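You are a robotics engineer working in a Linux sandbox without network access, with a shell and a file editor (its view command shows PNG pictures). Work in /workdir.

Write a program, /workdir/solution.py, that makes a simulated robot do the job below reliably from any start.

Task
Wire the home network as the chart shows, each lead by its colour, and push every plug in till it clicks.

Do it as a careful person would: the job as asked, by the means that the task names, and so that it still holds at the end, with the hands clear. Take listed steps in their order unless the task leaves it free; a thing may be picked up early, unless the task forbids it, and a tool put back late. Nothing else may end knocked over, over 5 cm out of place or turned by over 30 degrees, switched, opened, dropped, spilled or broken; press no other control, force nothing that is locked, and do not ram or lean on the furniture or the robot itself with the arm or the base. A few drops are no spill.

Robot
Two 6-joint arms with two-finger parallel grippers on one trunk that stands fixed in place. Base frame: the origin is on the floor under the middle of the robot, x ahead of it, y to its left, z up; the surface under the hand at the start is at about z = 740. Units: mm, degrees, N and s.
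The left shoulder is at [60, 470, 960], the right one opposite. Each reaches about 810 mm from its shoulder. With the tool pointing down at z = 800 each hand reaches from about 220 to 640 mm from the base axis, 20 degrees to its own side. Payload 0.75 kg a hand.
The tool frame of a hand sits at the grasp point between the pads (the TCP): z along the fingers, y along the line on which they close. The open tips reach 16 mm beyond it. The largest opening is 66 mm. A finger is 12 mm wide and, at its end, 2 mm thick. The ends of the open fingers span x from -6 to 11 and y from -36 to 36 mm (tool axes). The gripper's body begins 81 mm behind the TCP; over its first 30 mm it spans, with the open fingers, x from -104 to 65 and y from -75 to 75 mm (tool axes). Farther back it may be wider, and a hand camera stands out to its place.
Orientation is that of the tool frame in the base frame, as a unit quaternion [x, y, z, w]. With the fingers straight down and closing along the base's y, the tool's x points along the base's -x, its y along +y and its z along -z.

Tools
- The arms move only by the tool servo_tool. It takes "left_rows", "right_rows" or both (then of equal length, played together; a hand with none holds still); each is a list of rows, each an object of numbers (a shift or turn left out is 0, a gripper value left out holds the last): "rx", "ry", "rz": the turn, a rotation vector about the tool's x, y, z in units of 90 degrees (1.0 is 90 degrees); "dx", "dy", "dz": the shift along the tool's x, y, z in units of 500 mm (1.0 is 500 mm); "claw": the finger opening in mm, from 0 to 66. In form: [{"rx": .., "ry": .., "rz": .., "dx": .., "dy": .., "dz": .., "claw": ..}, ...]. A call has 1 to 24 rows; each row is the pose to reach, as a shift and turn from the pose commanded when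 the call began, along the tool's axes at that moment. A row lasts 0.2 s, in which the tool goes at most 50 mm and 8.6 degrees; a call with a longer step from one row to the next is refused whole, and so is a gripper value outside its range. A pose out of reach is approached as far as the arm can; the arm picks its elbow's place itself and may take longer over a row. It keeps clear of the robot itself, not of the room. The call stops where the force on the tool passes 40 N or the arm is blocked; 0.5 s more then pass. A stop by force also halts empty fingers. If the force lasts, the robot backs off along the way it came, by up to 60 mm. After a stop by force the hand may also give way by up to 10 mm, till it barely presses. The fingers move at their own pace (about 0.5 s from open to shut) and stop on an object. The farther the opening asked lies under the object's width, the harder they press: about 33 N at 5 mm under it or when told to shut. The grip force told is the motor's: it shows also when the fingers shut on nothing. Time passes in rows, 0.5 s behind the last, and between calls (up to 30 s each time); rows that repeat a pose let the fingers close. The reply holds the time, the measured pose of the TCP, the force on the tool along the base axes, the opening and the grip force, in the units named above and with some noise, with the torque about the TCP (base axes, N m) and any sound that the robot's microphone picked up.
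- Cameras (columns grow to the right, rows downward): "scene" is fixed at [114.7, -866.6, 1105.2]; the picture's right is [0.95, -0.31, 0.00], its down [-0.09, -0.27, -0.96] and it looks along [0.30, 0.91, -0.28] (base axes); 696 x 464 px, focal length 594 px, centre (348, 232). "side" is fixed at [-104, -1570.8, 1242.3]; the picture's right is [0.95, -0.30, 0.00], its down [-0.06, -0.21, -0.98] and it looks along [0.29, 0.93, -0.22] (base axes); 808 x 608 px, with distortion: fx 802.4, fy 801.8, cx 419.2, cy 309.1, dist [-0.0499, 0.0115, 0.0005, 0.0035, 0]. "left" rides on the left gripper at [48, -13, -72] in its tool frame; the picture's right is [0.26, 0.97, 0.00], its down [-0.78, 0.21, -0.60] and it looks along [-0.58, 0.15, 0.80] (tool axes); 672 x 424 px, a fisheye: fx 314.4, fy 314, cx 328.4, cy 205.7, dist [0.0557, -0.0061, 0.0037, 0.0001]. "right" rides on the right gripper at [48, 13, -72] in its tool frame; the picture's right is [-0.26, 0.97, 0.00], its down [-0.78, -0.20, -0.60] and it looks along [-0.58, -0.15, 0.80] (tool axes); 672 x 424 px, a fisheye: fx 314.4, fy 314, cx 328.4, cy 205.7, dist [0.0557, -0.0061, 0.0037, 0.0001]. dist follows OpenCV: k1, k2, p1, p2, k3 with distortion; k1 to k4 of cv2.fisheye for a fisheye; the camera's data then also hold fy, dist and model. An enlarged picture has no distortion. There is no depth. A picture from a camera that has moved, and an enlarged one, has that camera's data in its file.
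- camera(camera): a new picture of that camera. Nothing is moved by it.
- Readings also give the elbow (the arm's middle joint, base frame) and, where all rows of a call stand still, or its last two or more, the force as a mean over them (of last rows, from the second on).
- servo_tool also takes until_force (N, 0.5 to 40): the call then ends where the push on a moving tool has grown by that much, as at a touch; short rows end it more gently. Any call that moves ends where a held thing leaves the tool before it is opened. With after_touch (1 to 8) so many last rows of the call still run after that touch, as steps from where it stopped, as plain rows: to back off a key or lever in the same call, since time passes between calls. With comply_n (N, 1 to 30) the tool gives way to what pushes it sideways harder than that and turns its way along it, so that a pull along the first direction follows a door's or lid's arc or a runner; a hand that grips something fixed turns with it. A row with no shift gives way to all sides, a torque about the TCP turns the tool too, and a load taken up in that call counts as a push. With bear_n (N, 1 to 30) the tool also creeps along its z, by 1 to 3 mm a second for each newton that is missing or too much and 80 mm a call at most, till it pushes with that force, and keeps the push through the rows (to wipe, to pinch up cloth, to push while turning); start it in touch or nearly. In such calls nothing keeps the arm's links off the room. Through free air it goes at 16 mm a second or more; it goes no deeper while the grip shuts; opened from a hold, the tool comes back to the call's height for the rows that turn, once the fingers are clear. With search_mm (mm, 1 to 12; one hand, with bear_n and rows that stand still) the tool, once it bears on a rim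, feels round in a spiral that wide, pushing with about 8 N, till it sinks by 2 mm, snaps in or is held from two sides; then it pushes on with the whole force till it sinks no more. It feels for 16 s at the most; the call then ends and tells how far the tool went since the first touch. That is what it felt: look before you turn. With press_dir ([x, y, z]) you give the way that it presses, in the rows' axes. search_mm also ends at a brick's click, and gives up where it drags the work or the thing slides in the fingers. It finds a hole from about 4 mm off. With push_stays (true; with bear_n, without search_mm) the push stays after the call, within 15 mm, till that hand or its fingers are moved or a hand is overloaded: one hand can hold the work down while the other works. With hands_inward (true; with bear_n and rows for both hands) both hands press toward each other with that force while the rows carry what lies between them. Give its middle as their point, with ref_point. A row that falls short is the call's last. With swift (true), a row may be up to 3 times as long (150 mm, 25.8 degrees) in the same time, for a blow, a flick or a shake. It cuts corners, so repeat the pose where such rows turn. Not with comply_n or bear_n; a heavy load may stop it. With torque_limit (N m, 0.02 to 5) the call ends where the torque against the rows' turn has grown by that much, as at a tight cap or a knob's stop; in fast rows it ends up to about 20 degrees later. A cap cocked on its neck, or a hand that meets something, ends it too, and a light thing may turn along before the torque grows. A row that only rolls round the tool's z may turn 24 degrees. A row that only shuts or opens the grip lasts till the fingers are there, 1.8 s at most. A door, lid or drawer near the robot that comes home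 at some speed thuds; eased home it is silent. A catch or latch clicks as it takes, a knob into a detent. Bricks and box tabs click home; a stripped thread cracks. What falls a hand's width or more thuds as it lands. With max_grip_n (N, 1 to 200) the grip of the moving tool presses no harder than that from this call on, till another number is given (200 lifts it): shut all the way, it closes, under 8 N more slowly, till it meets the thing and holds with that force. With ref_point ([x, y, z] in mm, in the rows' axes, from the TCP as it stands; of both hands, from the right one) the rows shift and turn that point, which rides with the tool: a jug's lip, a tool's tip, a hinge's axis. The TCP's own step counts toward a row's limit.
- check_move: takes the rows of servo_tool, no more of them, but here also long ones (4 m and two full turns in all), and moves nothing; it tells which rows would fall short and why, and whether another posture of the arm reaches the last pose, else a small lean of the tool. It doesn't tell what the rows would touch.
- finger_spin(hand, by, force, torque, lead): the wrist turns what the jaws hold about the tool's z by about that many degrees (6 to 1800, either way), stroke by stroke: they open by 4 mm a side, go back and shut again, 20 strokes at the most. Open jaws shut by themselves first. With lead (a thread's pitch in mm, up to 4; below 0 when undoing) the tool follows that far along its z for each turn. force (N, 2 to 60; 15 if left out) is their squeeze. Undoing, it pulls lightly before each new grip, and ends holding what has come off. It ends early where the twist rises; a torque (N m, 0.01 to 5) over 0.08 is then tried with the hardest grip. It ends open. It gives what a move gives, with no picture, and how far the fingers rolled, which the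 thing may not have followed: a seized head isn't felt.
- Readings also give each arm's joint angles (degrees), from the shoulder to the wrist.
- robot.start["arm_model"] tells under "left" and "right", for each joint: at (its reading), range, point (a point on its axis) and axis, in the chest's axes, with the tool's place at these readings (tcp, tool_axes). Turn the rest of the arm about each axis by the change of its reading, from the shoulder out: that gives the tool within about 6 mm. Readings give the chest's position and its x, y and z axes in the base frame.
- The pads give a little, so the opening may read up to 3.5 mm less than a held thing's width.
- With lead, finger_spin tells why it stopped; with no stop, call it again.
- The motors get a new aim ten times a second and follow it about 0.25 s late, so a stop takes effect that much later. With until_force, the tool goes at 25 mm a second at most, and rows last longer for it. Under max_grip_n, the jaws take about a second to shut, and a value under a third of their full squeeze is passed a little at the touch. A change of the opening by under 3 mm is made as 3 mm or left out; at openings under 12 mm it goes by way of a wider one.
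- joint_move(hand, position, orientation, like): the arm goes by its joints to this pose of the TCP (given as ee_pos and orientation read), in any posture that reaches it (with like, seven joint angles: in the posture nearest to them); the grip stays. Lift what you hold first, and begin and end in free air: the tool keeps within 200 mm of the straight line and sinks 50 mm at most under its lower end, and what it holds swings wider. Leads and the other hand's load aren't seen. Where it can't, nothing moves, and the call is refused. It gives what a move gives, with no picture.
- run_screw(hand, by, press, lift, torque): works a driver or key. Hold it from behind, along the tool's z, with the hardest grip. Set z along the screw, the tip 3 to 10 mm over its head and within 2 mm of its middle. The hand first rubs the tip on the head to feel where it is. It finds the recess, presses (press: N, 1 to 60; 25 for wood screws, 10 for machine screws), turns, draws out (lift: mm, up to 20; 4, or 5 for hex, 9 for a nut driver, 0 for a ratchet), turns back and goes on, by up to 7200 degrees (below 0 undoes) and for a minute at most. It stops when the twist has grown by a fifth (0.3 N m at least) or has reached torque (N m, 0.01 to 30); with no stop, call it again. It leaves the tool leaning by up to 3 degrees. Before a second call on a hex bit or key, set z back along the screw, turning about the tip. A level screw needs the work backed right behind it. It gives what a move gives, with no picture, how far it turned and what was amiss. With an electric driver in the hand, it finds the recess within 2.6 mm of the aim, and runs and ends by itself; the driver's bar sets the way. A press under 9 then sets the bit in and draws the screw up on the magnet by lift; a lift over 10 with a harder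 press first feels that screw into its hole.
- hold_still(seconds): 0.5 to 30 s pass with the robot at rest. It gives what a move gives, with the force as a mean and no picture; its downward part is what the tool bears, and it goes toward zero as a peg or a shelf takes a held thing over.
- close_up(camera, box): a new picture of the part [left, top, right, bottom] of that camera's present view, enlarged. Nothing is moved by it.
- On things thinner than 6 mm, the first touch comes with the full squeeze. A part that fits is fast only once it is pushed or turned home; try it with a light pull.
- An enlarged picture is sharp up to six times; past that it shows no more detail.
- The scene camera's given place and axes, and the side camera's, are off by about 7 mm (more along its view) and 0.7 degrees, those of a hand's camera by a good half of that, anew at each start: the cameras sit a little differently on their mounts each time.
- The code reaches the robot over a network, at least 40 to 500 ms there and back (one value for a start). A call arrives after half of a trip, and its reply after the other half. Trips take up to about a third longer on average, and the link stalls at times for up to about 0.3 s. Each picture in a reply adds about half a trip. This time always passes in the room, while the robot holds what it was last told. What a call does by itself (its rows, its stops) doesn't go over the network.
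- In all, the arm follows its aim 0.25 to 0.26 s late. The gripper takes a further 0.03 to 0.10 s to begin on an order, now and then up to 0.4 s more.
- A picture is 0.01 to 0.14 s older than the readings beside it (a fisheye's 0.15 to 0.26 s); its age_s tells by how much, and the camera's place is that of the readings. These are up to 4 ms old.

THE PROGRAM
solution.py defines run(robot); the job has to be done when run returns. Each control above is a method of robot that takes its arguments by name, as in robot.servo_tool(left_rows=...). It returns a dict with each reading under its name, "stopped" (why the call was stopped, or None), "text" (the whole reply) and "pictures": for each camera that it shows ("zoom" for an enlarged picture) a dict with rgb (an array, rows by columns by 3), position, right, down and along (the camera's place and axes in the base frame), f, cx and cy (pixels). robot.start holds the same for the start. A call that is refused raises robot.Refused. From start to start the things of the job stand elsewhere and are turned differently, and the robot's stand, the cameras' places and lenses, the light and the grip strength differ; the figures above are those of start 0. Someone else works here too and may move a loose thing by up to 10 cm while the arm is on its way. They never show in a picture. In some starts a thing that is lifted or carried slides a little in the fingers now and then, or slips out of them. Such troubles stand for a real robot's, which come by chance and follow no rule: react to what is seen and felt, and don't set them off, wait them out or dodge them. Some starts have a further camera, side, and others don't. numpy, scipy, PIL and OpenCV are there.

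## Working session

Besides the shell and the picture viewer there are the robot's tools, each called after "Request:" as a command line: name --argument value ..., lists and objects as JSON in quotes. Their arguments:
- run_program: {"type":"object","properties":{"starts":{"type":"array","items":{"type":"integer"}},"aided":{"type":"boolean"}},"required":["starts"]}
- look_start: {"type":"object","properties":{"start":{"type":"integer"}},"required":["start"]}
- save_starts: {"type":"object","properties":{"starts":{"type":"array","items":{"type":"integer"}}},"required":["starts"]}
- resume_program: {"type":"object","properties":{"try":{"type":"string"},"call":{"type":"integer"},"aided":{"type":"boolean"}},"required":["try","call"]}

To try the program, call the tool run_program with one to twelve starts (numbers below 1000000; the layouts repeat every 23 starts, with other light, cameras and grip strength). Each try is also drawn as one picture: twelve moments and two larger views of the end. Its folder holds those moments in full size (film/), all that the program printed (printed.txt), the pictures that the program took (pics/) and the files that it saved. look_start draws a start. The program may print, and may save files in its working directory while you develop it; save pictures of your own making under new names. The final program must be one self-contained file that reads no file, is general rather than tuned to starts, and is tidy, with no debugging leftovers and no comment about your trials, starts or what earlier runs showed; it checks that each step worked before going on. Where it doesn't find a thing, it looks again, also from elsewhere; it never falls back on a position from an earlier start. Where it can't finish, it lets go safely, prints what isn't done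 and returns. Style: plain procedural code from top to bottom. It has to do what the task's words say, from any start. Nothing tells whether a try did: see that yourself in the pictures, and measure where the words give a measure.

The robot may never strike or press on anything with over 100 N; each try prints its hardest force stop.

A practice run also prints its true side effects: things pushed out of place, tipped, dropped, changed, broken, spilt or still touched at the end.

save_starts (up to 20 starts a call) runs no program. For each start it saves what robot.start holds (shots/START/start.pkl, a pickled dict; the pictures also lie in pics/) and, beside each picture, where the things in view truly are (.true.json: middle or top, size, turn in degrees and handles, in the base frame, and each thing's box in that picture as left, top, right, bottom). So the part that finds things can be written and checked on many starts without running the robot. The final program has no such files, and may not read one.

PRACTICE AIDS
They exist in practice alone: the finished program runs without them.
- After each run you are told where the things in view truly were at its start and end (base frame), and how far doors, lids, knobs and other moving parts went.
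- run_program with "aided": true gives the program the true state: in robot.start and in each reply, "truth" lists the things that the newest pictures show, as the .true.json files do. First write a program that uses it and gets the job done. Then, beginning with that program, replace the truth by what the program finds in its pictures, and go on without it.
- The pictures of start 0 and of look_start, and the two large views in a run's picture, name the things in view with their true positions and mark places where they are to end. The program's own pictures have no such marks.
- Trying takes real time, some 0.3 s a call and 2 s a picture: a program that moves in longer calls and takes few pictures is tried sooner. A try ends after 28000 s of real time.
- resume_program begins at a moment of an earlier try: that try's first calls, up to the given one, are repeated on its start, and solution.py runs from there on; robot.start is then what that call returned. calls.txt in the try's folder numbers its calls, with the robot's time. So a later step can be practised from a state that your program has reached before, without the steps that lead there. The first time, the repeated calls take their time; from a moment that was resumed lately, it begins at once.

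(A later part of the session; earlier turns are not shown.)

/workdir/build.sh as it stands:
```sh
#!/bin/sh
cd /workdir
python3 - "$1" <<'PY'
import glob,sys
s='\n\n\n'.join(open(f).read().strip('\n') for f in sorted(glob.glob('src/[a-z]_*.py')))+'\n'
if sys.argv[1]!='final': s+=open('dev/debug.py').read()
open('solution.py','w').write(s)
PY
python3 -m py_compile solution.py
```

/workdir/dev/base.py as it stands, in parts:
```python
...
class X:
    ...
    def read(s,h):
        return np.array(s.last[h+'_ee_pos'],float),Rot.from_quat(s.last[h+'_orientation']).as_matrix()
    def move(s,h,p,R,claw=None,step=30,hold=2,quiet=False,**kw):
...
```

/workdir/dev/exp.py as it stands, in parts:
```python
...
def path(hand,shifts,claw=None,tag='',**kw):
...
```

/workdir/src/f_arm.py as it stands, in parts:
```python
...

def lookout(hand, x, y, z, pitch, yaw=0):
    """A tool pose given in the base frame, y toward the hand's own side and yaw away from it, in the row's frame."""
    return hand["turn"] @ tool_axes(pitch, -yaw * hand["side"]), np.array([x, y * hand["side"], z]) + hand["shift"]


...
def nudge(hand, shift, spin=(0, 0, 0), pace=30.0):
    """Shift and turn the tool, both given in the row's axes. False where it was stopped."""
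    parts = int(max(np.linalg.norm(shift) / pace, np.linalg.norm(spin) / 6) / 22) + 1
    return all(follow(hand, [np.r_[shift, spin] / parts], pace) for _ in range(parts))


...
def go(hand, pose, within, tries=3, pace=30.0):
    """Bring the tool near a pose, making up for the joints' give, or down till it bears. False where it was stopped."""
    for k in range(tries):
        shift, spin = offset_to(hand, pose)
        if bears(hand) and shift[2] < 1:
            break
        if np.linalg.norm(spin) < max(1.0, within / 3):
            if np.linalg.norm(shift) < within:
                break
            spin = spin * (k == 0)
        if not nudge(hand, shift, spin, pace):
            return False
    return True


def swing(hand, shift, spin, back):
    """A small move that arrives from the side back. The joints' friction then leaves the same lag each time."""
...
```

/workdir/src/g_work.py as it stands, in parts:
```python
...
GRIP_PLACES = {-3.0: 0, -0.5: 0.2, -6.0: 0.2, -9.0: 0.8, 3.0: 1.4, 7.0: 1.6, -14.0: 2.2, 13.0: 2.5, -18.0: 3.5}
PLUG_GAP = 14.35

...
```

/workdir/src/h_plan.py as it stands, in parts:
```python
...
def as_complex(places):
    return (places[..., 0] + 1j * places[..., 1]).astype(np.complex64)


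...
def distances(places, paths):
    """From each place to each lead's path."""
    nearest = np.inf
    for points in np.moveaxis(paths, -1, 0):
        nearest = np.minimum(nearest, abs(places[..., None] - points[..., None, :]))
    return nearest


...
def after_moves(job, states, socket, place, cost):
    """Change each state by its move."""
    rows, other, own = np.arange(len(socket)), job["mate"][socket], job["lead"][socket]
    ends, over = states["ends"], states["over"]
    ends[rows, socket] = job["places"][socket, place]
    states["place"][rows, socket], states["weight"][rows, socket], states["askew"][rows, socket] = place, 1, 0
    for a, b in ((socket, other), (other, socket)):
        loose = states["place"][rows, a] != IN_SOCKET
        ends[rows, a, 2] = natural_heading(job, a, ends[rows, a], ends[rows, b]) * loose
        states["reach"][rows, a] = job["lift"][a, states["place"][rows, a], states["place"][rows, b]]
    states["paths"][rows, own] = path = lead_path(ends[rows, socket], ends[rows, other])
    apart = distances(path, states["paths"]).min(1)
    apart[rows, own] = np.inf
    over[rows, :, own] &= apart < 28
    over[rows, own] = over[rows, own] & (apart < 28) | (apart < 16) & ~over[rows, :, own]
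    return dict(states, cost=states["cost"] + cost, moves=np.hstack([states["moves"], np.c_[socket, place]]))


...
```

```bash
cd /workdir && cat dev/t_plan2.py; cat /tmp/pa.txt /tmp/pb.txt; cat dev/debug.py
```

```text
"""Replay the planning of logged steps: t_plan2.py RUN[:call] ..; env P patches the source (a=>b@@c=>d)."""
import sys,re,os; sys.path.insert(0,'/workdir/dev')
from tlib import *
import tlib
src=''.join(open(f).read() for f in sorted(glob.glob('/workdir/src/[hi]_*.py')))
for pair in filter(None,os.environ.get('P','').split('@@')):
    a,b=pair.split('=>'); assert a in src,a; src=src.replace(a,b)
exec(src,tlib.__dict__); T=tlib
NAMES='wB yB yA bB gB rB bA gA rA'.split()
class R_: pass
r=R_(); r.start=start(0)
hands=[make_hand(r,'right'),make_hand(r,'left')]
wiring=dict(white=[0],yellow=[1,2],blue=[3,6],green=[4,7],red=[5,8])
for arg in sys.argv[1:]:
    run,call=(arg+':0').split(':')[:2]; cache=f'/tmp/step_{run}_{call}.pkl'
    if not os.path.exists(cache):
        P=load(run)['pics']; idx=[]
        for l in open(glob.glob(f'/workdir/runs/{run}*')[0]+'/log.txt'):
            m=re.search(r'look pic (\d+) \w+ (\w+)',l)
            if m and P[int(m[1])]['tool'][1][2]>170: idx.append((int(m[1]),m[2]=='True'))
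            m=re.search(r'\[(\d+)\] stock False filled (\[.*?\])',l)
            if m and int(m[1])>=int(call): filled=eval(m[2]); break
        views=[findings(view_of(P[i]),ok) for i,ok in idx[-6:]]
        fix={P[i]['cam']:(P[i]['tool'][0]@P[i]['read'][0].T,P[i]['tool'][1]-P[i]['read'][1]) for i,ok in idx[-6:] if ok}
        pickle.dump((views,filled,fix),open(cache,'wb')); del P
    views,filled,fix=pickle.load(open(cache,'rb'))
    for h in hands: h['turn'],h['shift']=fix[h['name']]
    job=T.make_job(hands,wiring); job['filled']=filled; T.survey=lambda *a:views; T.park=lambda h:0
    plugs,_=T.take_stock(hands,job,False)
    job['paths'],job['over']=T.lead_paths(job,views),layering(views); st=T.present_state(hands,job,plugs)
    M=T.plan_moves(job,st,[0 if k in plugs else np.inf for k in range(9)])
    S={k:np.array([v]) for k,v in st.items()}; txt=[]
    for k,p in M:
        T.work_left(job,S); tg=T.tangle(job,S,k,T.enclosed(as_complex(job['places'][k]),S['paths']))[0,p]
        ap=T.distances(as_complex(S['ends']),S['paths'])[0,k]; ap[job['lead'][k]]=99
        txt.append(f"{NAMES[k]}{'!' if p==IN_SOCKET else '(%d,%d)'%tuple(SPOTS[p,:2])}"+(f'<T{tg:.1f}>' if tg>1.1 else '')+(f"[{COLOURS[ap.argmin()][0]}{ap.min():.0f}]" if ap.min()<28 else ''))
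        S=T.after_moves(job,S,np.array([k]),np.array([p]),0)
    print(run[4:],call,','.join(COLOURS[a][0]+'/'+COLOURS[b][0] for a,b in zip(*np.nonzero(st['over']))),f'n={len(M)}',' '.join(txt),flush=True)
start92 0 g/y n=13 wB! yB! rB! bB(-85,-180) rA! bA(-60,-240) bB(-135,-20)[r28] gA(-110,-80) yA! bB! gB![y11] bA! gA!
start93 0 y/g n=13 wB! yB! yA! rB! rA! gA(-110,-80)[y19] gB(-110,20)<T1.7>[y6] gB! gA! bB(-60,-180) bA(-60,-240) bB! bA!
start94 0 y/r n=14 yB! yA! rA(-85,-140) rB! rA! bB(-60,-180)[r27] bA(-60,-240) bB(-110,0) bA! bB! gA(-110,-80)[y5] gB!<T2.9>[y2] gA! wB!
start95 0 r/b n=17 yB(-85,140) gA(-85,20) yA! rA! rB(-60,-300) bB(-110,-60) gB(-110,180) rB! wB! bA! gA(-135,20) bB(-85,20) bB! gA(-110,-80)[b24] gB! yB! gA!
start96 0  n=14 gB(-135,120) yB![g28] yA(-85,140) rB! bB(-85,-160) bA(-85,-220) bB! bA! rA! gA(-60,-140) gB! yA! gA! wB!
start98 0  n=15 yB! gA(-85,-20) yA! gA(-110,20) rB! bB(-110,-140) bA! bB(-110,-40) rA! gB(-85,120) gA(-60,-140) bB! gB! gA! wB!
start99 0 r/y n=16 rA(-60,-240)[y25] wB! rB(-60,-140) rA! yB! rB(-60,-220) yA(-60,100) bB(-85,-40) rB! bA![r17] bB! gA(-110,-80) yA(-85,-40) gB![y17] yA![g17] gA!
start101 0 y/g,b/r n=13 wB! yB! yA(-85,120) bB(-85,-80) bA! rA! gA(-110,-220) bB(-110,0) gB! gA! yA! rB! bB!
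start102 0 y/g,b/r n=13 wB! yB! bB(-85,-100) bA! yA(-110,120) gA(-85,-140) bB(-110,20) rA! gB! gA! rB![b7] bB! yA!
start15 0 r/y n=15 wB! rA(-85,-240) rB(-85,-160) yB! yA(-110,120) rB! bB(-60,-120) bA! bB(-110,20) bB! rA! gA(-110,-80) yA! gB!<T2.9> gA!
start17 0 r/b n=14 yB! yA(-85,-20) rB! rA! gA(-85,40) yA! bB(-110,-60) bA! gB(-85,120) wB! gA(-60,-140) bB! gB! gA!
start18 0 g/y n=12 gA(-85,-80) wB! gB! yB! yA!<T2.9> gA! rB! bB(-85,-140) bA(-85,-200) bB! bA! rA!<T2.2>[g5]
start21 0 y/g n=16 wB! yB! gB(-110,60) rA(-110,-300) yA(-85,120) rB! gA(-85,-180) gB! gA! bB(-85,-160) bA(-60,-220) bB(-110,20) bB! bA! rA! yA!
start22 0 y/g n=14 wB! yB! yA(-85,80) rB! bB(-85,-120) yA(-85,120) rA! bA! gA(-60,-140) bB(-110,20)[r10] gB! gA! bB! yA!
start28 0  n=16 yA(-110,-40) rB! bB(-85,-120) yB! gA(-85,20) yA! bA(-110,-300) bA! gA(-135,20) bB! rA! gB(-110,120) gA(-60,-140)[b24] gB! wB! gA!
start31 0 y/r,g/y n=16 wB! gB(-85,120) yB(-110,80) gA(-110,-120) yA(-85,20) gB! yB! yA! bB(-60,-100) bA(-110,-200) bB! rB![g22] bA(-60,-120) rA! gA![b15] bA!
start32 0 y/g,b/r n=13 wB! yB! yA(-85,120) bB(-85,-80) bA! rA! gA(-110,-220) bB(-110,0) gB! gA! rB! yA! bB!


# ---- development layer ----
import pickle, time
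np.set_printoptions(precision=1,suppress=True,linewidth=220)
DBG=dict(out=None,pics=[],depth=0,t=0,truth=None,O=None,calls=0,events=[])
def say(*a): print(' '*DBG['depth']+f"[{DBG['calls']}]",*a,file=DBG['out'],flush=True)
def fmt(a):
    if isinstance(a,tuple) and len(a)==2 and getattr(a[0],'shape',0)==(3,3): return f"<{a[1]} {angles(a[0])}>"
    if isinstance(a,dict):
        if 'robot' in a: return a['name']
        if 'colour' in a: return f"{a['colour']}@{a['pose'][1]} h{heading(a['pose']):.0f}"
        if 'along' in a: return str(list(a.values()))
        return '{}'
    if isinstance(a,(list,tuple)): return '['+','.join(fmt(b) for b in a)+']' if len(a)<10 else '[..]'
    if isinstance(a,float): return f'{a:.2f}'
    return str(a)
def wrap(name,after=None,args=True):
    f=globals()[name]
    def g(*a,**k):
        if args: say('>',name,*[fmt(b) for b in a])
        DBG['depth']+=1
        r=f(*a,**k)
        DBG['depth']-=1
        if after: after(r,*a,**k)
        else: say('<',name,fmt(r))
        return r
    globals()[name]=g
def tr_plug(colour,p):
    if not DBG['truth'] or DBG['O'] is None: return ''
    T=[t for t in DBG['truth'] if t['name']==colour+' plug']
    if not T: return ''
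    t=min(T,key=lambda t:np.linalg.norm(t['centre']-DBG['O']-p)); return f"TRUE {np.array(t['centre'])-DBG['O']} h{(t['yaw']+270)%360-180} t{t['tilt']}"
def a_send(r,hand,rows,**k):
    DBG['calls']+=1
    extra=[l for l in r['text'].split('\n') if not l.startswith(('left','right','chest','time','stops so far','stopped in'))]
    d=tool_pose(hand)[0]@[rows[-1].get(n,0)*500 for n in('dx','dy','dz')]
    s=f"nose {nose(hand)} {angles(held_pose(hand)[0])}" if hand['held'] is not None else ''
    say('.',hand['name'][0],'d',d,'at',tool_pose(hand)[1],s,'F',hand['force'],'gap',hand['gap'],{a:b for a,b in k.items() if a!='press_dir'} or '','STOP '+str(r['stopped'])[:110] if r['stopped'] else '',extra or '',np.array(r[hand['name']+'_joint angles'])[4:].astype(int))
def a_pic(r,hand,around=None,size=0):
    DBG['calls']+=1
    p={k:v for k,v in r.items() if k!='rgb'}; p.update(jpg=cv2.imencode('.png',r['rgb'])[1],cam=hand['name'],mount=hand['mount'],gap=hand['gap'],tool=tool_pose(hand),read=hand['read'],held=hand['held'],truth=DBG['truth'],tag=str(DBG['calls']),colour=hand.get('colour'))
    DBG['pics'].append(p); flush(3)
def flush(keep):
    for i,p in enumerate(DBG['pics'][:len(DBG['pics'])-keep]):
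        if p is not None: pickle.dump(p,DBG['pk']); DBG['pics'][i]=None
def a_look(r,hand,*a,**k):
    for p in DBG['pics'][-len(r[0]):]: p['prior']=p['tool']; p['tool']=tool_pose(hand); p['filled']=list(a[0])
    say('look pic',len(DBG['pics'])-len(r[0]),hand['name'],r[1],DBG['loc'],hand['shift'],angles(hand['turn']))
def a_locate(r,*a): DBG['loc']=(r[1],round(r[2],2))
def a_fit(r,views,colour,*a):
    if views[0]['pic'].get('model')!='fisheye': say('fit pic',len(DBG['pics'])-1,colour,fmt(r[0]),round(r[1],2),tr_plug(colour,r[0][1]) if r[0][1][0]<-20 else '')
def a_held(r,hand,pic): say('held',r,fmt(held_pose(hand)),tr_plug(hand['colour'],held_pose(hand)[1]))
NAMES='wB yB yA bB gB rB bA gA rA'.split()
def a_stock(r,hands,job,closely):
    say('stock',closely,'filled',job['filled'],'missing',[NAMES[k] for k in range(9) if k not in r[0] and k not in job['filled']])
    for k,p in r[0].items(): say('  plug',NAMES[k],fmt(p),round(p['score'],2),round(p['share'],2),tr_plug(p['colour'],p['pose'][1]))
def a_plan(M,job,st,fc):
    S={k:np.array([v]) for k,v in st.items()}; txt=[]
    for i,(k,p) in enumerate(M):
        work_left(job,S); tg=tangle(job,S,k,enclosed(as_complex(job['places'][k]),S['paths']))[0,p]; cv=S['covered'][0,k]
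        txt.append(f"{NAMES[k]}{'!' if p==IN_SOCKET else '(%d,%d)'%tuple(SPOTS[p,:2])}"+(f'<T{tg:.1f}>' if tg>1.1 else '')+(f'[{cv:.1f}]' if cv>1.2 else ''))
        S=after_moves(job,S,np.array([k]),np.array([p]),0)
    say('plan',' '.join(txt) or 'None','| over',','.join(COLOURS[a][0]+'/'+COLOURS[b][0] for a,b in zip(*np.nonzero(st['over']))))
def a_grip(r,views,plug):
    if DBG['depth']>1: say('grip',fmt(r))
class Spy:
    def __init__(s,r):
        s.r=r; s.start=r.start; s.Refused=r.Refused
        if 'RESUME' in globals():
            a=r.camera(camera='left'); b=r.camera(camera='right'); s.start={**r.start,**a,**b}
            s.start['pictures']={**a['pictures'],**b['pictures']}; s.start['truth']=(a.get('truth') or [])+(b.get('truth') or [])
            DBG['O']=np.array(RESUME['O'],float); G=globals(); mj,lk=make_job,look
            def job(*a):
                j=mj(*a); j['filled']=list(RESUME['filled']); return j
            G['make_job']=job; G['look']=lambda h,f,*a,**k:lk(h,f or list(RESUME['filled']),*a,**{**k,**({'least':70} if k.get('least',0)>100 else {})})
            G['read_chart']=lambda h:dict(white=[0],yellow=[1,2],blue=[3,6],green=[4,7],red=[5,8])
            def fr(hands):
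                for h in hands:
                    h['fixes']=[((np.array(R),np.array(p)),np.array(t),np.array(sh)) for c,R,p,t,sh in RESUME['fixes'] if c==h['name']]
                    h['shift']=-DBG['O']; recall(h,tool_pose(h))
                return True
            G['find_row']=fr
            ws=work_step; n=[0]
            def step(*a):
                n[0]+=1; return n[0]>RESUME['steps'] or ws(*a)
            G['work_step']=step
    def __getattr__(s,n):
        def f(**k):
            o=getattr(s.r,n)(**k)
            if o.get('truth'): DBG['truth']=o['truth']
            return o
        return f
wrap('send',a_send,False); wrap('take_picture',a_pic,False); wrap('look',a_look,False); wrap('locate',a_locate,False)
wrap('fit_plug',a_fit,False); wrap('measure_held',a_held,False); wrap('take_stock',a_stock,False); wrap('choose_grip',a_grip,False); wrap('plan_moves',a_plan,False)
for n in ('scout','pick_up','insert','put_down','enter','push_home','view_seat','push_again','unload','drag_back','pull_cord'): wrap(n)
for n in ('fit_to_insert','carries_cord','hover_over','close_on','move_plug'): wrap(n,args=False)
if 'read_chart' not in globals():
    def read_chart(hands): return dict(white=[0],yellow=[1,2],blue=[3,6],green=[4,7],red=[5,8])
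else: wrap('read_chart',lambda r,*a:say('chart',r),False)
_run=run
def run(robot):
    DBG['out']=open('log.txt','w'); DBG['pk']=open('pics.pkl','wb')
    for t in robot.start.get('truth') or [] if 'RESUME' not in globals() else []:
        if t['name']=='white lead':
            c=max(t['corners'],key=lambda c:c[0]); DBG['O']=np.array([c[0]-2,c[1]-360,740.])
    t0=time.process_time()
    try: _run(Spy(robot))
    except Exception:
        import traceback; say('CRASH',traceback.format_exc()); raise
    finally:
        import resource; say('rss',resource.getrusage(resource.RUSAGE_SELF).ru_maxrss//1024); say('cpu',time.process_time()-t0); flush(0); DBG['pk'].close(); pickle.dump(dict(O=DBG['O']),open('log.pkl','wb'))
```

```bash
cd /workdir && cp src/h_plan.py /tmp/h_plan_old.py && python3 - <<'E'
s=open('src/h_plan.py').read()
s=s.replace('''    apart = distances(path, states["paths"]).min(1)
''','''    laid_on = (distances(as_complex(ends), path[:, None])[..., 0] < 35) & (job["lead"] != own[:, None])
    states["weight"] = np.maximum(states["weight"], 2.2 * laid_on)
    apart = distances(path, states["paths"]).min(1)
''')
open('src/h_plan.py','w').write(s)
E
(time python3 dev/t_plan2.py 028_start92 028_start93 028_start94 028_start95 028_start96 028_start98 028_start99 028_start101 028_start102 > /tmp/qa.txt) 2>&1 | grep real &
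python3 dev/t_plan2.py 027_start15 027_start17 027_start18 027_start21 027_start22 027_start28 027_start31 027_start32 > /tmp/qb.txt; wait; cat /tmp/qa.txt /tmp/qb.txt
```

```text
real	1m29.181s
start92 0 g/y n=17 yB(-85,140) rB! gA(-110,-40) bA(-110,-380) wB! yA! gB(-110,20) yB! rA(-60,-300) gA(-85,-240) gB! bB(-85,-120) bA! bB(-110,20) rA! gA! bB!
start93 0 y/g n=16 yB(-85,140) yA(-110,-20) gA(-85,20) yA! rB! wB! rA! gA(-110,-80) gB(-110,20) yB! gB! gA! bB(-60,-180) bA(-60,-240) bB! bA!
start94 0 y/r n=19 yB(-110,140) gA(-85,0) yA! wB! rA(-85,-240) rB! bB(-85,-180) bA(-85,-300) bB(-110,-40) bA! rA! gB(-110,200) yB(-60,140) gA(-110,-80) bB(-110,20) gB! gA! yB! bB!
start95 0 r/b n=17 yB(-85,140) rA! rB(-60,-300) gA(-85,20) yA! bB(-110,-60) rB! gB(-110,180) wB! gA(-135,20) bB(-110,-20) bA! gA(-110,-80) bB! gB! yB! gA!
start96 0  n=15 gB(-135,120) yA(-110,-40) rB! bB(-60,-180) rA! yB![g28] bA(-60,-240) yA(-85,140) bB! bA! gA(-60,-140) gB! gA! yA! wB!
start98 0  n=15 yB! gA(-85,-20) yA! gA(-110,20) rB! bB(-110,-140) bA! bB(-110,-40) gB(-85,120) rA! gA(-60,-140) bB! gB! gA! wB!
start99 0 r/y n=19 rA(-60,-240)[y25] rB(-60,-140) wB! rA! gB(-60,120) yB! gA(-60,0) rB(-60,-220) gB(-60,80) yA(-60,120) bB(-85,-40) rB(-60,-140) bA! rB! gA(-60,-140) bB! gB! yA! gA!
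start101 0 y/g,b/r n=13 wB! yB! yA(-85,120) bB(-85,-80) bA! rA! gA(-110,-220) bB(-110,0) gB! yA! gA! rB! bB!
start102 0 y/g,b/r n=15 wB! yB! rB! rA(-110,-280) yA(-110,120) gA(-60,-180) gB! bB(-85,-120) yA! gA(-85,-220) bA! bB(-110,20) rA! gA! bB!
start15 0 r/y n=16 rA(-85,-240) rB(-85,-160) yA(-110,-40) rB! bB(-60,-120) bA! wB! yB! yA(-110,120) bB(-110,20) bB! rA! gA(-110,-80) yA! gB!<T2.9> gA!
start17 0 r/b n=14 yB! gA(-85,0) yA! rB! rA! gA(-135,20) bB(-110,-60) bA! gB(-85,120) gA(-60,-140) bB! gB! gA! wB!
start18 0 g/y n=13 gA(-85,-80) gB! yB! yA!<T2.9> wB! gA(-60,-200) rB! bB(-60,-140) rA! gA! bA(-60,-220) bB! bA!
start21 0 y/g n=16 yB! gB(-110,60) rA(-110,-300) yA(-85,120) rB! gA(-85,-180) gB! gA! bB(-85,-160) bA(-60,-220) bB(-110,20) bA! bB! yA! rA! wB!
start22 0 y/g n=17 wB! yB! yA(-85,80) yA(-85,120) bA(-85,-380) rA(-85,-240) bB(-85,-120) bA! gA(-110,0) rB! bB(-60,-20) rA! gA(-60,-140) bB! gB! gA! yA!
start28 0  n=16 yA(-110,-40) rB! gA(-110,80) bB(-85,-120) bA(-110,-300) bA! gB(-135,120) wB! yB! yA(-85,140) bB! rA! gA(-60,-140) gB! yA! gA!
start31 0 y/r,g/y n=20 wB! gB(-85,140) yB(-110,80) gA(-110,-120) yA(-85,20) rB! gB! bA(-85,-420) yB! yA! bB(-85,-300) rA(-110,-240) gA(-85,-180) gA(-60,-220) bB(-85,-140) bA! bB(-135,0) rA! gA! bB!
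start32 0 y/g,b/r n=13 bB(-85,-80) wB! bA! yB! rA! yA(-85,120) gA(-110,-220) bB(-110,0) gB! gA! rB! yA! bB!
```

```bash
cd /workdir && export P='2.2 * laid_on=>1.5 * laid_on'; python3 dev/t_plan2.py 028_start92 028_start93 028_start94 028_start95 028_start96 028_start98 028_start99 028_start101 028_start102 > /tmp/ra.txt &
cd /workdir; export P='2.2 * laid_on=>1.5 * laid_on'; python3 dev/t_plan2.py 027_start15 027_start17 027_start18 027_start21 027_start22 027_start28 027_start31 027_start32 > /tmp/rb.txt; wait; cat /tmp/ra.txt /tmp/rb.txt; python3 dev/sum.py 028
```

```text
start92 0 g/y n=15 rB(-85,-140) bA(-110,-380) wB! rB! bB(-85,-120) bA! bB(-85,-40) rA! gA(-110,-80) yB(-85,140) yA! bB! gB! yB! gA!
start93 0 y/g n=16 yB(-85,140) yA(-110,-20) gA(-85,20) yA! rB! wB! rA! gA(-110,-80) gB(-110,20) yB! gB! gA! bB(-60,-180) bA(-60,-240) bB! bA!
start94 0 y/r n=16 gB(-110,200) yB! yA(-85,120) rA(-85,-240) rB! bB(-85,-180) wB! bA(-135,-260) bB(-110,0) bA! bB! rA! gA(-110,-80) yA! gB!<T2.9>[y26] gA!
start95 0 r/b n=17 yB(-85,140) rA! rB(-60,-300) gA(-85,20) yA! bB(-110,-60) gB(-110,180) rB! gA(-135,20) wB! bA! bB(-85,20) bB! gA(-110,-80)[b24] gB! gA! yB!
start96 0  n=15 gB(-135,120) yA(-110,-40) rB! yB![g28] bB(-60,-180) rA! yA(-85,140) bA(-60,-240) bB! bA! gA(-60,-140) gB! yA! wB! gA!
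start98 0  n=15 yB! gA(-85,-20) yA! gA(-110,20) rB! bB(-110,-140) bA! gB(-85,120) bB(-110,-40) rA! gA(-60,-140) bB! gB! gA! wB!
start99 0 r/y n=19 rA(-60,-240)[y25] wB! rB(-60,-140) rA! gB(-60,120) yB! gA(-60,0) gB(-60,80) rB(-60,-220) yA(-60,120) bB(-85,-40) rB(-60,-140) bA! rB! gA(-60,-140) bB! gB! gA! yA!
start101 0 y/g,b/r n=13 wB! bB(-85,-80) bA! yB! rA! yA(-85,120) gA(-110,-220) bB(-110,0) gB! gA! rB! yA! bB!
start102 0 y/g,b/r n=15 rB! wB! yB! rA(-110,-280) yA(-110,120) gA(-60,-180) gB! yA! bB(-85,-120) gA(-85,-220) bA! bB(-110,20) rA! gA! bB!
start15 0 r/y n=15 wB! rA(-85,-240) rB(-85,-160) yB! yA(-110,120) rB! bB(-60,-120) bA! bB(-110,20) bB! rA! gA(-110,-80) yA! gB!<T2.9> gA!
start17 0 r/b n=14 yB! yA(-85,-20) rB! rA! gA(-85,40) yA! gB(-85,120) bB(-110,-60) wB! bA! gA(-60,-140) bB! gB! gA!
start18 0 g/y n=13 wB! gA(-85,-80) gB! yB! yA!<T2.9> gA(-60,-200) rB! bB(-60,-140) rA! gA! bA(-60,-220) bB! bA!
start21 0 y/g n=16 yB! rA(-110,-300) gB(-110,60) yA(-85,120) rB! gA(-85,-180) gB! gA! bB(-85,-160) bA(-60,-220) bB(-110,20) bB! bA! yA! wB! rA!
start22 0 y/g n=15 wB! yB! yA(-85,80) rB! yA(-85,120) bB(-85,-120) bA(-85,-220) bB(-110,-20) rA! gA(-60,-140)[b25] bB! gB! gA! bA! yA!
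start28 0  n=16 yA(-110,-40) rB! bB(-85,-120) bA(-110,-300) gA(-110,80) bA! gB(-135,120) wB! yB! yA(-85,140) bB! rA! gA(-60,-140) gB! gA! yA!
start31 0 y/r,g/y n=18 wB! gB(-85,140) yB(-110,80) gA(-110,-120) yA(-85,20) rB! gB! yB! yA! bA(-85,-420) bB(-60,-360) rA(-85,-300) gA! bB(-85,-140) bA(-85,-200) bB! bA! rA![g24]
start32 0 y/g,b/r n=13 bB(-85,-80) bA! rA! wB! yB! yA(-85,120) gA(-110,-220) bB(-110,0) gB! yA! gA! rB! bB!
028_start100: 
028_start101: wB! bB(-85,-80) yB! bA! yA(-85,120) rB! rA! gA(-135,-180) gB! STOP@487 bB(-110,20) bB(-60,60) gA!<T1.7>[2.3] bB! yA! | calls 776 cpu 287
028_start102: wB! bB(-85,-100) yB! yA(-85,120) bA! gA(-60,-120) bB(-110,0) gB! rim rA! gA! rB! UNFIT@560 INS@560 bB(-110,40) bB! yA! rB! | calls 813 cpu 317
028_start103: 
028_start92: wB! yB! rB! bB(-60,-180) rA! gA(-85,100) yA! bA(-60,-260) bB(-110,0) bA! UNFIT@504 INS@504 bB! gA(-110,-80)<T7.7> DRAGT@607 gB(-110,140)[2.5] CORD@636 gA(-110,-80)[3.9] STOP@676 PUT@676 bA! EMPTY@771 gA(-110,-80)[3.3] GRIP@785 yA(-110,-60) DRAGT@813 gB(-85,120)[3.9] CORD@842 yA! gB(-85,300) DRAGT@942 gB(-135,120) gA(-110,-100) gB! gA! | calls 1180 cpu 459
028_start93: wB! yB! rB! rA! bB(-60,-180) gB(-135,120)[4.1] CORD@317 bA(-60,-240) yA(-60,100) bB(-85,0) gA(-110,40)[1.5] yA! bA! bB! gB(-110,120) gA(-110,-100) gB! NOCLICK@794 NOCLICK@804 NOCLICK@813 NOCLICK@823 INS@824 gA! gB! | calls 986 cpu 379
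028_start94: yB! yA! gA(-85,-80)<T6.5>[2.1] DRAGT@156 rA(-85,-240) rB! rA! rim bB(-60,-180) bA(-60,-240) bB(-110,0) bB! bA! gA(-110,-80)[3.1] CORD@596 STOP@601 wB! gA(-110,-100) gB!<T7.7> DRAGT@731 gB!<T7.7>[4.9] DRAGT@764 gB! gA! | calls 924 cpu 361
028_start95: yB(-85,140) rA! gA(-85,20) rB(-60,-240) yA! bB(-110,-60) rB! bA! bB(-110,0) gA(-110,-80) bB! gA(-110,-80) gB![2.9] UNFIT@617 INS@617 wB! yB! gB! gA![1.9] | calls 892 cpu 385
028_start96: gB(-135,120) yB! gA(-85,0) gB(-85,60) yA(-85,120) rB! rA! gA(-60,-200) gB! gA! bB(-60,-180) bA(-60,-240) yA! bB! bA! wB! | calls 875 cpu 344
028_start97: 
028_start98: yB! gA(-85,20) yA! rB! bB(-110,-140) bA! gB(-85,120) rA! bB(-110,-40) DRAGT@442 bB(-110,-40) gA(-110,-120) bB! gB! gA![2.9] UNFIT@668 INS@668 wB! gA![3.0] CORD@772 STOP@776 gA![2.6] CORD@811 gA(-85,-100)[1.8] DRAGT@845 gA![1.5] | calls 938 cpu 389
028_start99: rA(-60,-240)[1.3] rA(-60,-320) wB! rB(-60,-240) yB! yA(-60,100) bB(-85,-40) rB! rA! UNFIT@416 INS@416 bA! bB! rA! gA(-110,-80) yA(-85,-60) gB![1.9] yA! gA! | calls 881 cpu 376
```

```bash
cd /workdir && python3 - <<'E'
s=open('src/h_plan.py').read()
s=s.replace('''2.2 * laid_on''','''1.5 * laid_on''')
s=s.replace('''    """Change each state by its move."""''','''    """Change each state by its move. The plugs that the moved lead is laid on become harder to grip."""''')
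open('src/h_plan.py','w').write(s)
s=open('src/f_arm.py').read()
s=s.replace('''def lookout(''','''def snagged(hand):
    return hand["held"] is not None and np.linalg.norm(hand["force"]) > 16


def lookout(''')
s=s.replace('''        if not nudge(hand, shift, spin, pace):
            return False
    return True


def swing''','''        if not nudge(hand, shift, spin, pace) or snagged(hand):
            return False
    return True


def swing''')
open('src/f_arm.py','w').write(s)
s=open('src/g_work.py').read()
s=s.replace('PLUG_GAP = 14.35','PLUG_GAP = 14.25')
open('src/g_work.py','w').write(s)
E
./build.sh && python3 dev/lint.py; free -m
```

```text
unused []
twice ['run']
say UNDEFINED {'a'}
wrap UNDEFINED {'a'}
a_pic unused local {'around', 'size'}
a_look unused local {'k'}
a_look UNDEFINED {'a'}
a_held unused local {'pic'}
a_stock unused local {'hands'}
a_plan unused local {'fc', 'i'}
a_grip unused local {'views', 'plug'}
run unused local {None}
run UNDEFINED {'traceback', 'resource', 'Spy'}
long [(1840, 152), (1843, 125), (1846, 273), (1849, 269), (1859, 162), (1863, 130), (1864, 132), (1868, 121), (1869, 157), (1871, 130), (1879, 129), (1883, 152), (1887, 135), (1902, 164), (1903, 135), (1919, 208)] lines 1919
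               total        used        free      shared  buff/cache   available
Mem:            3984         359        3149          13         716        3624
Swap:              0           0           0
```

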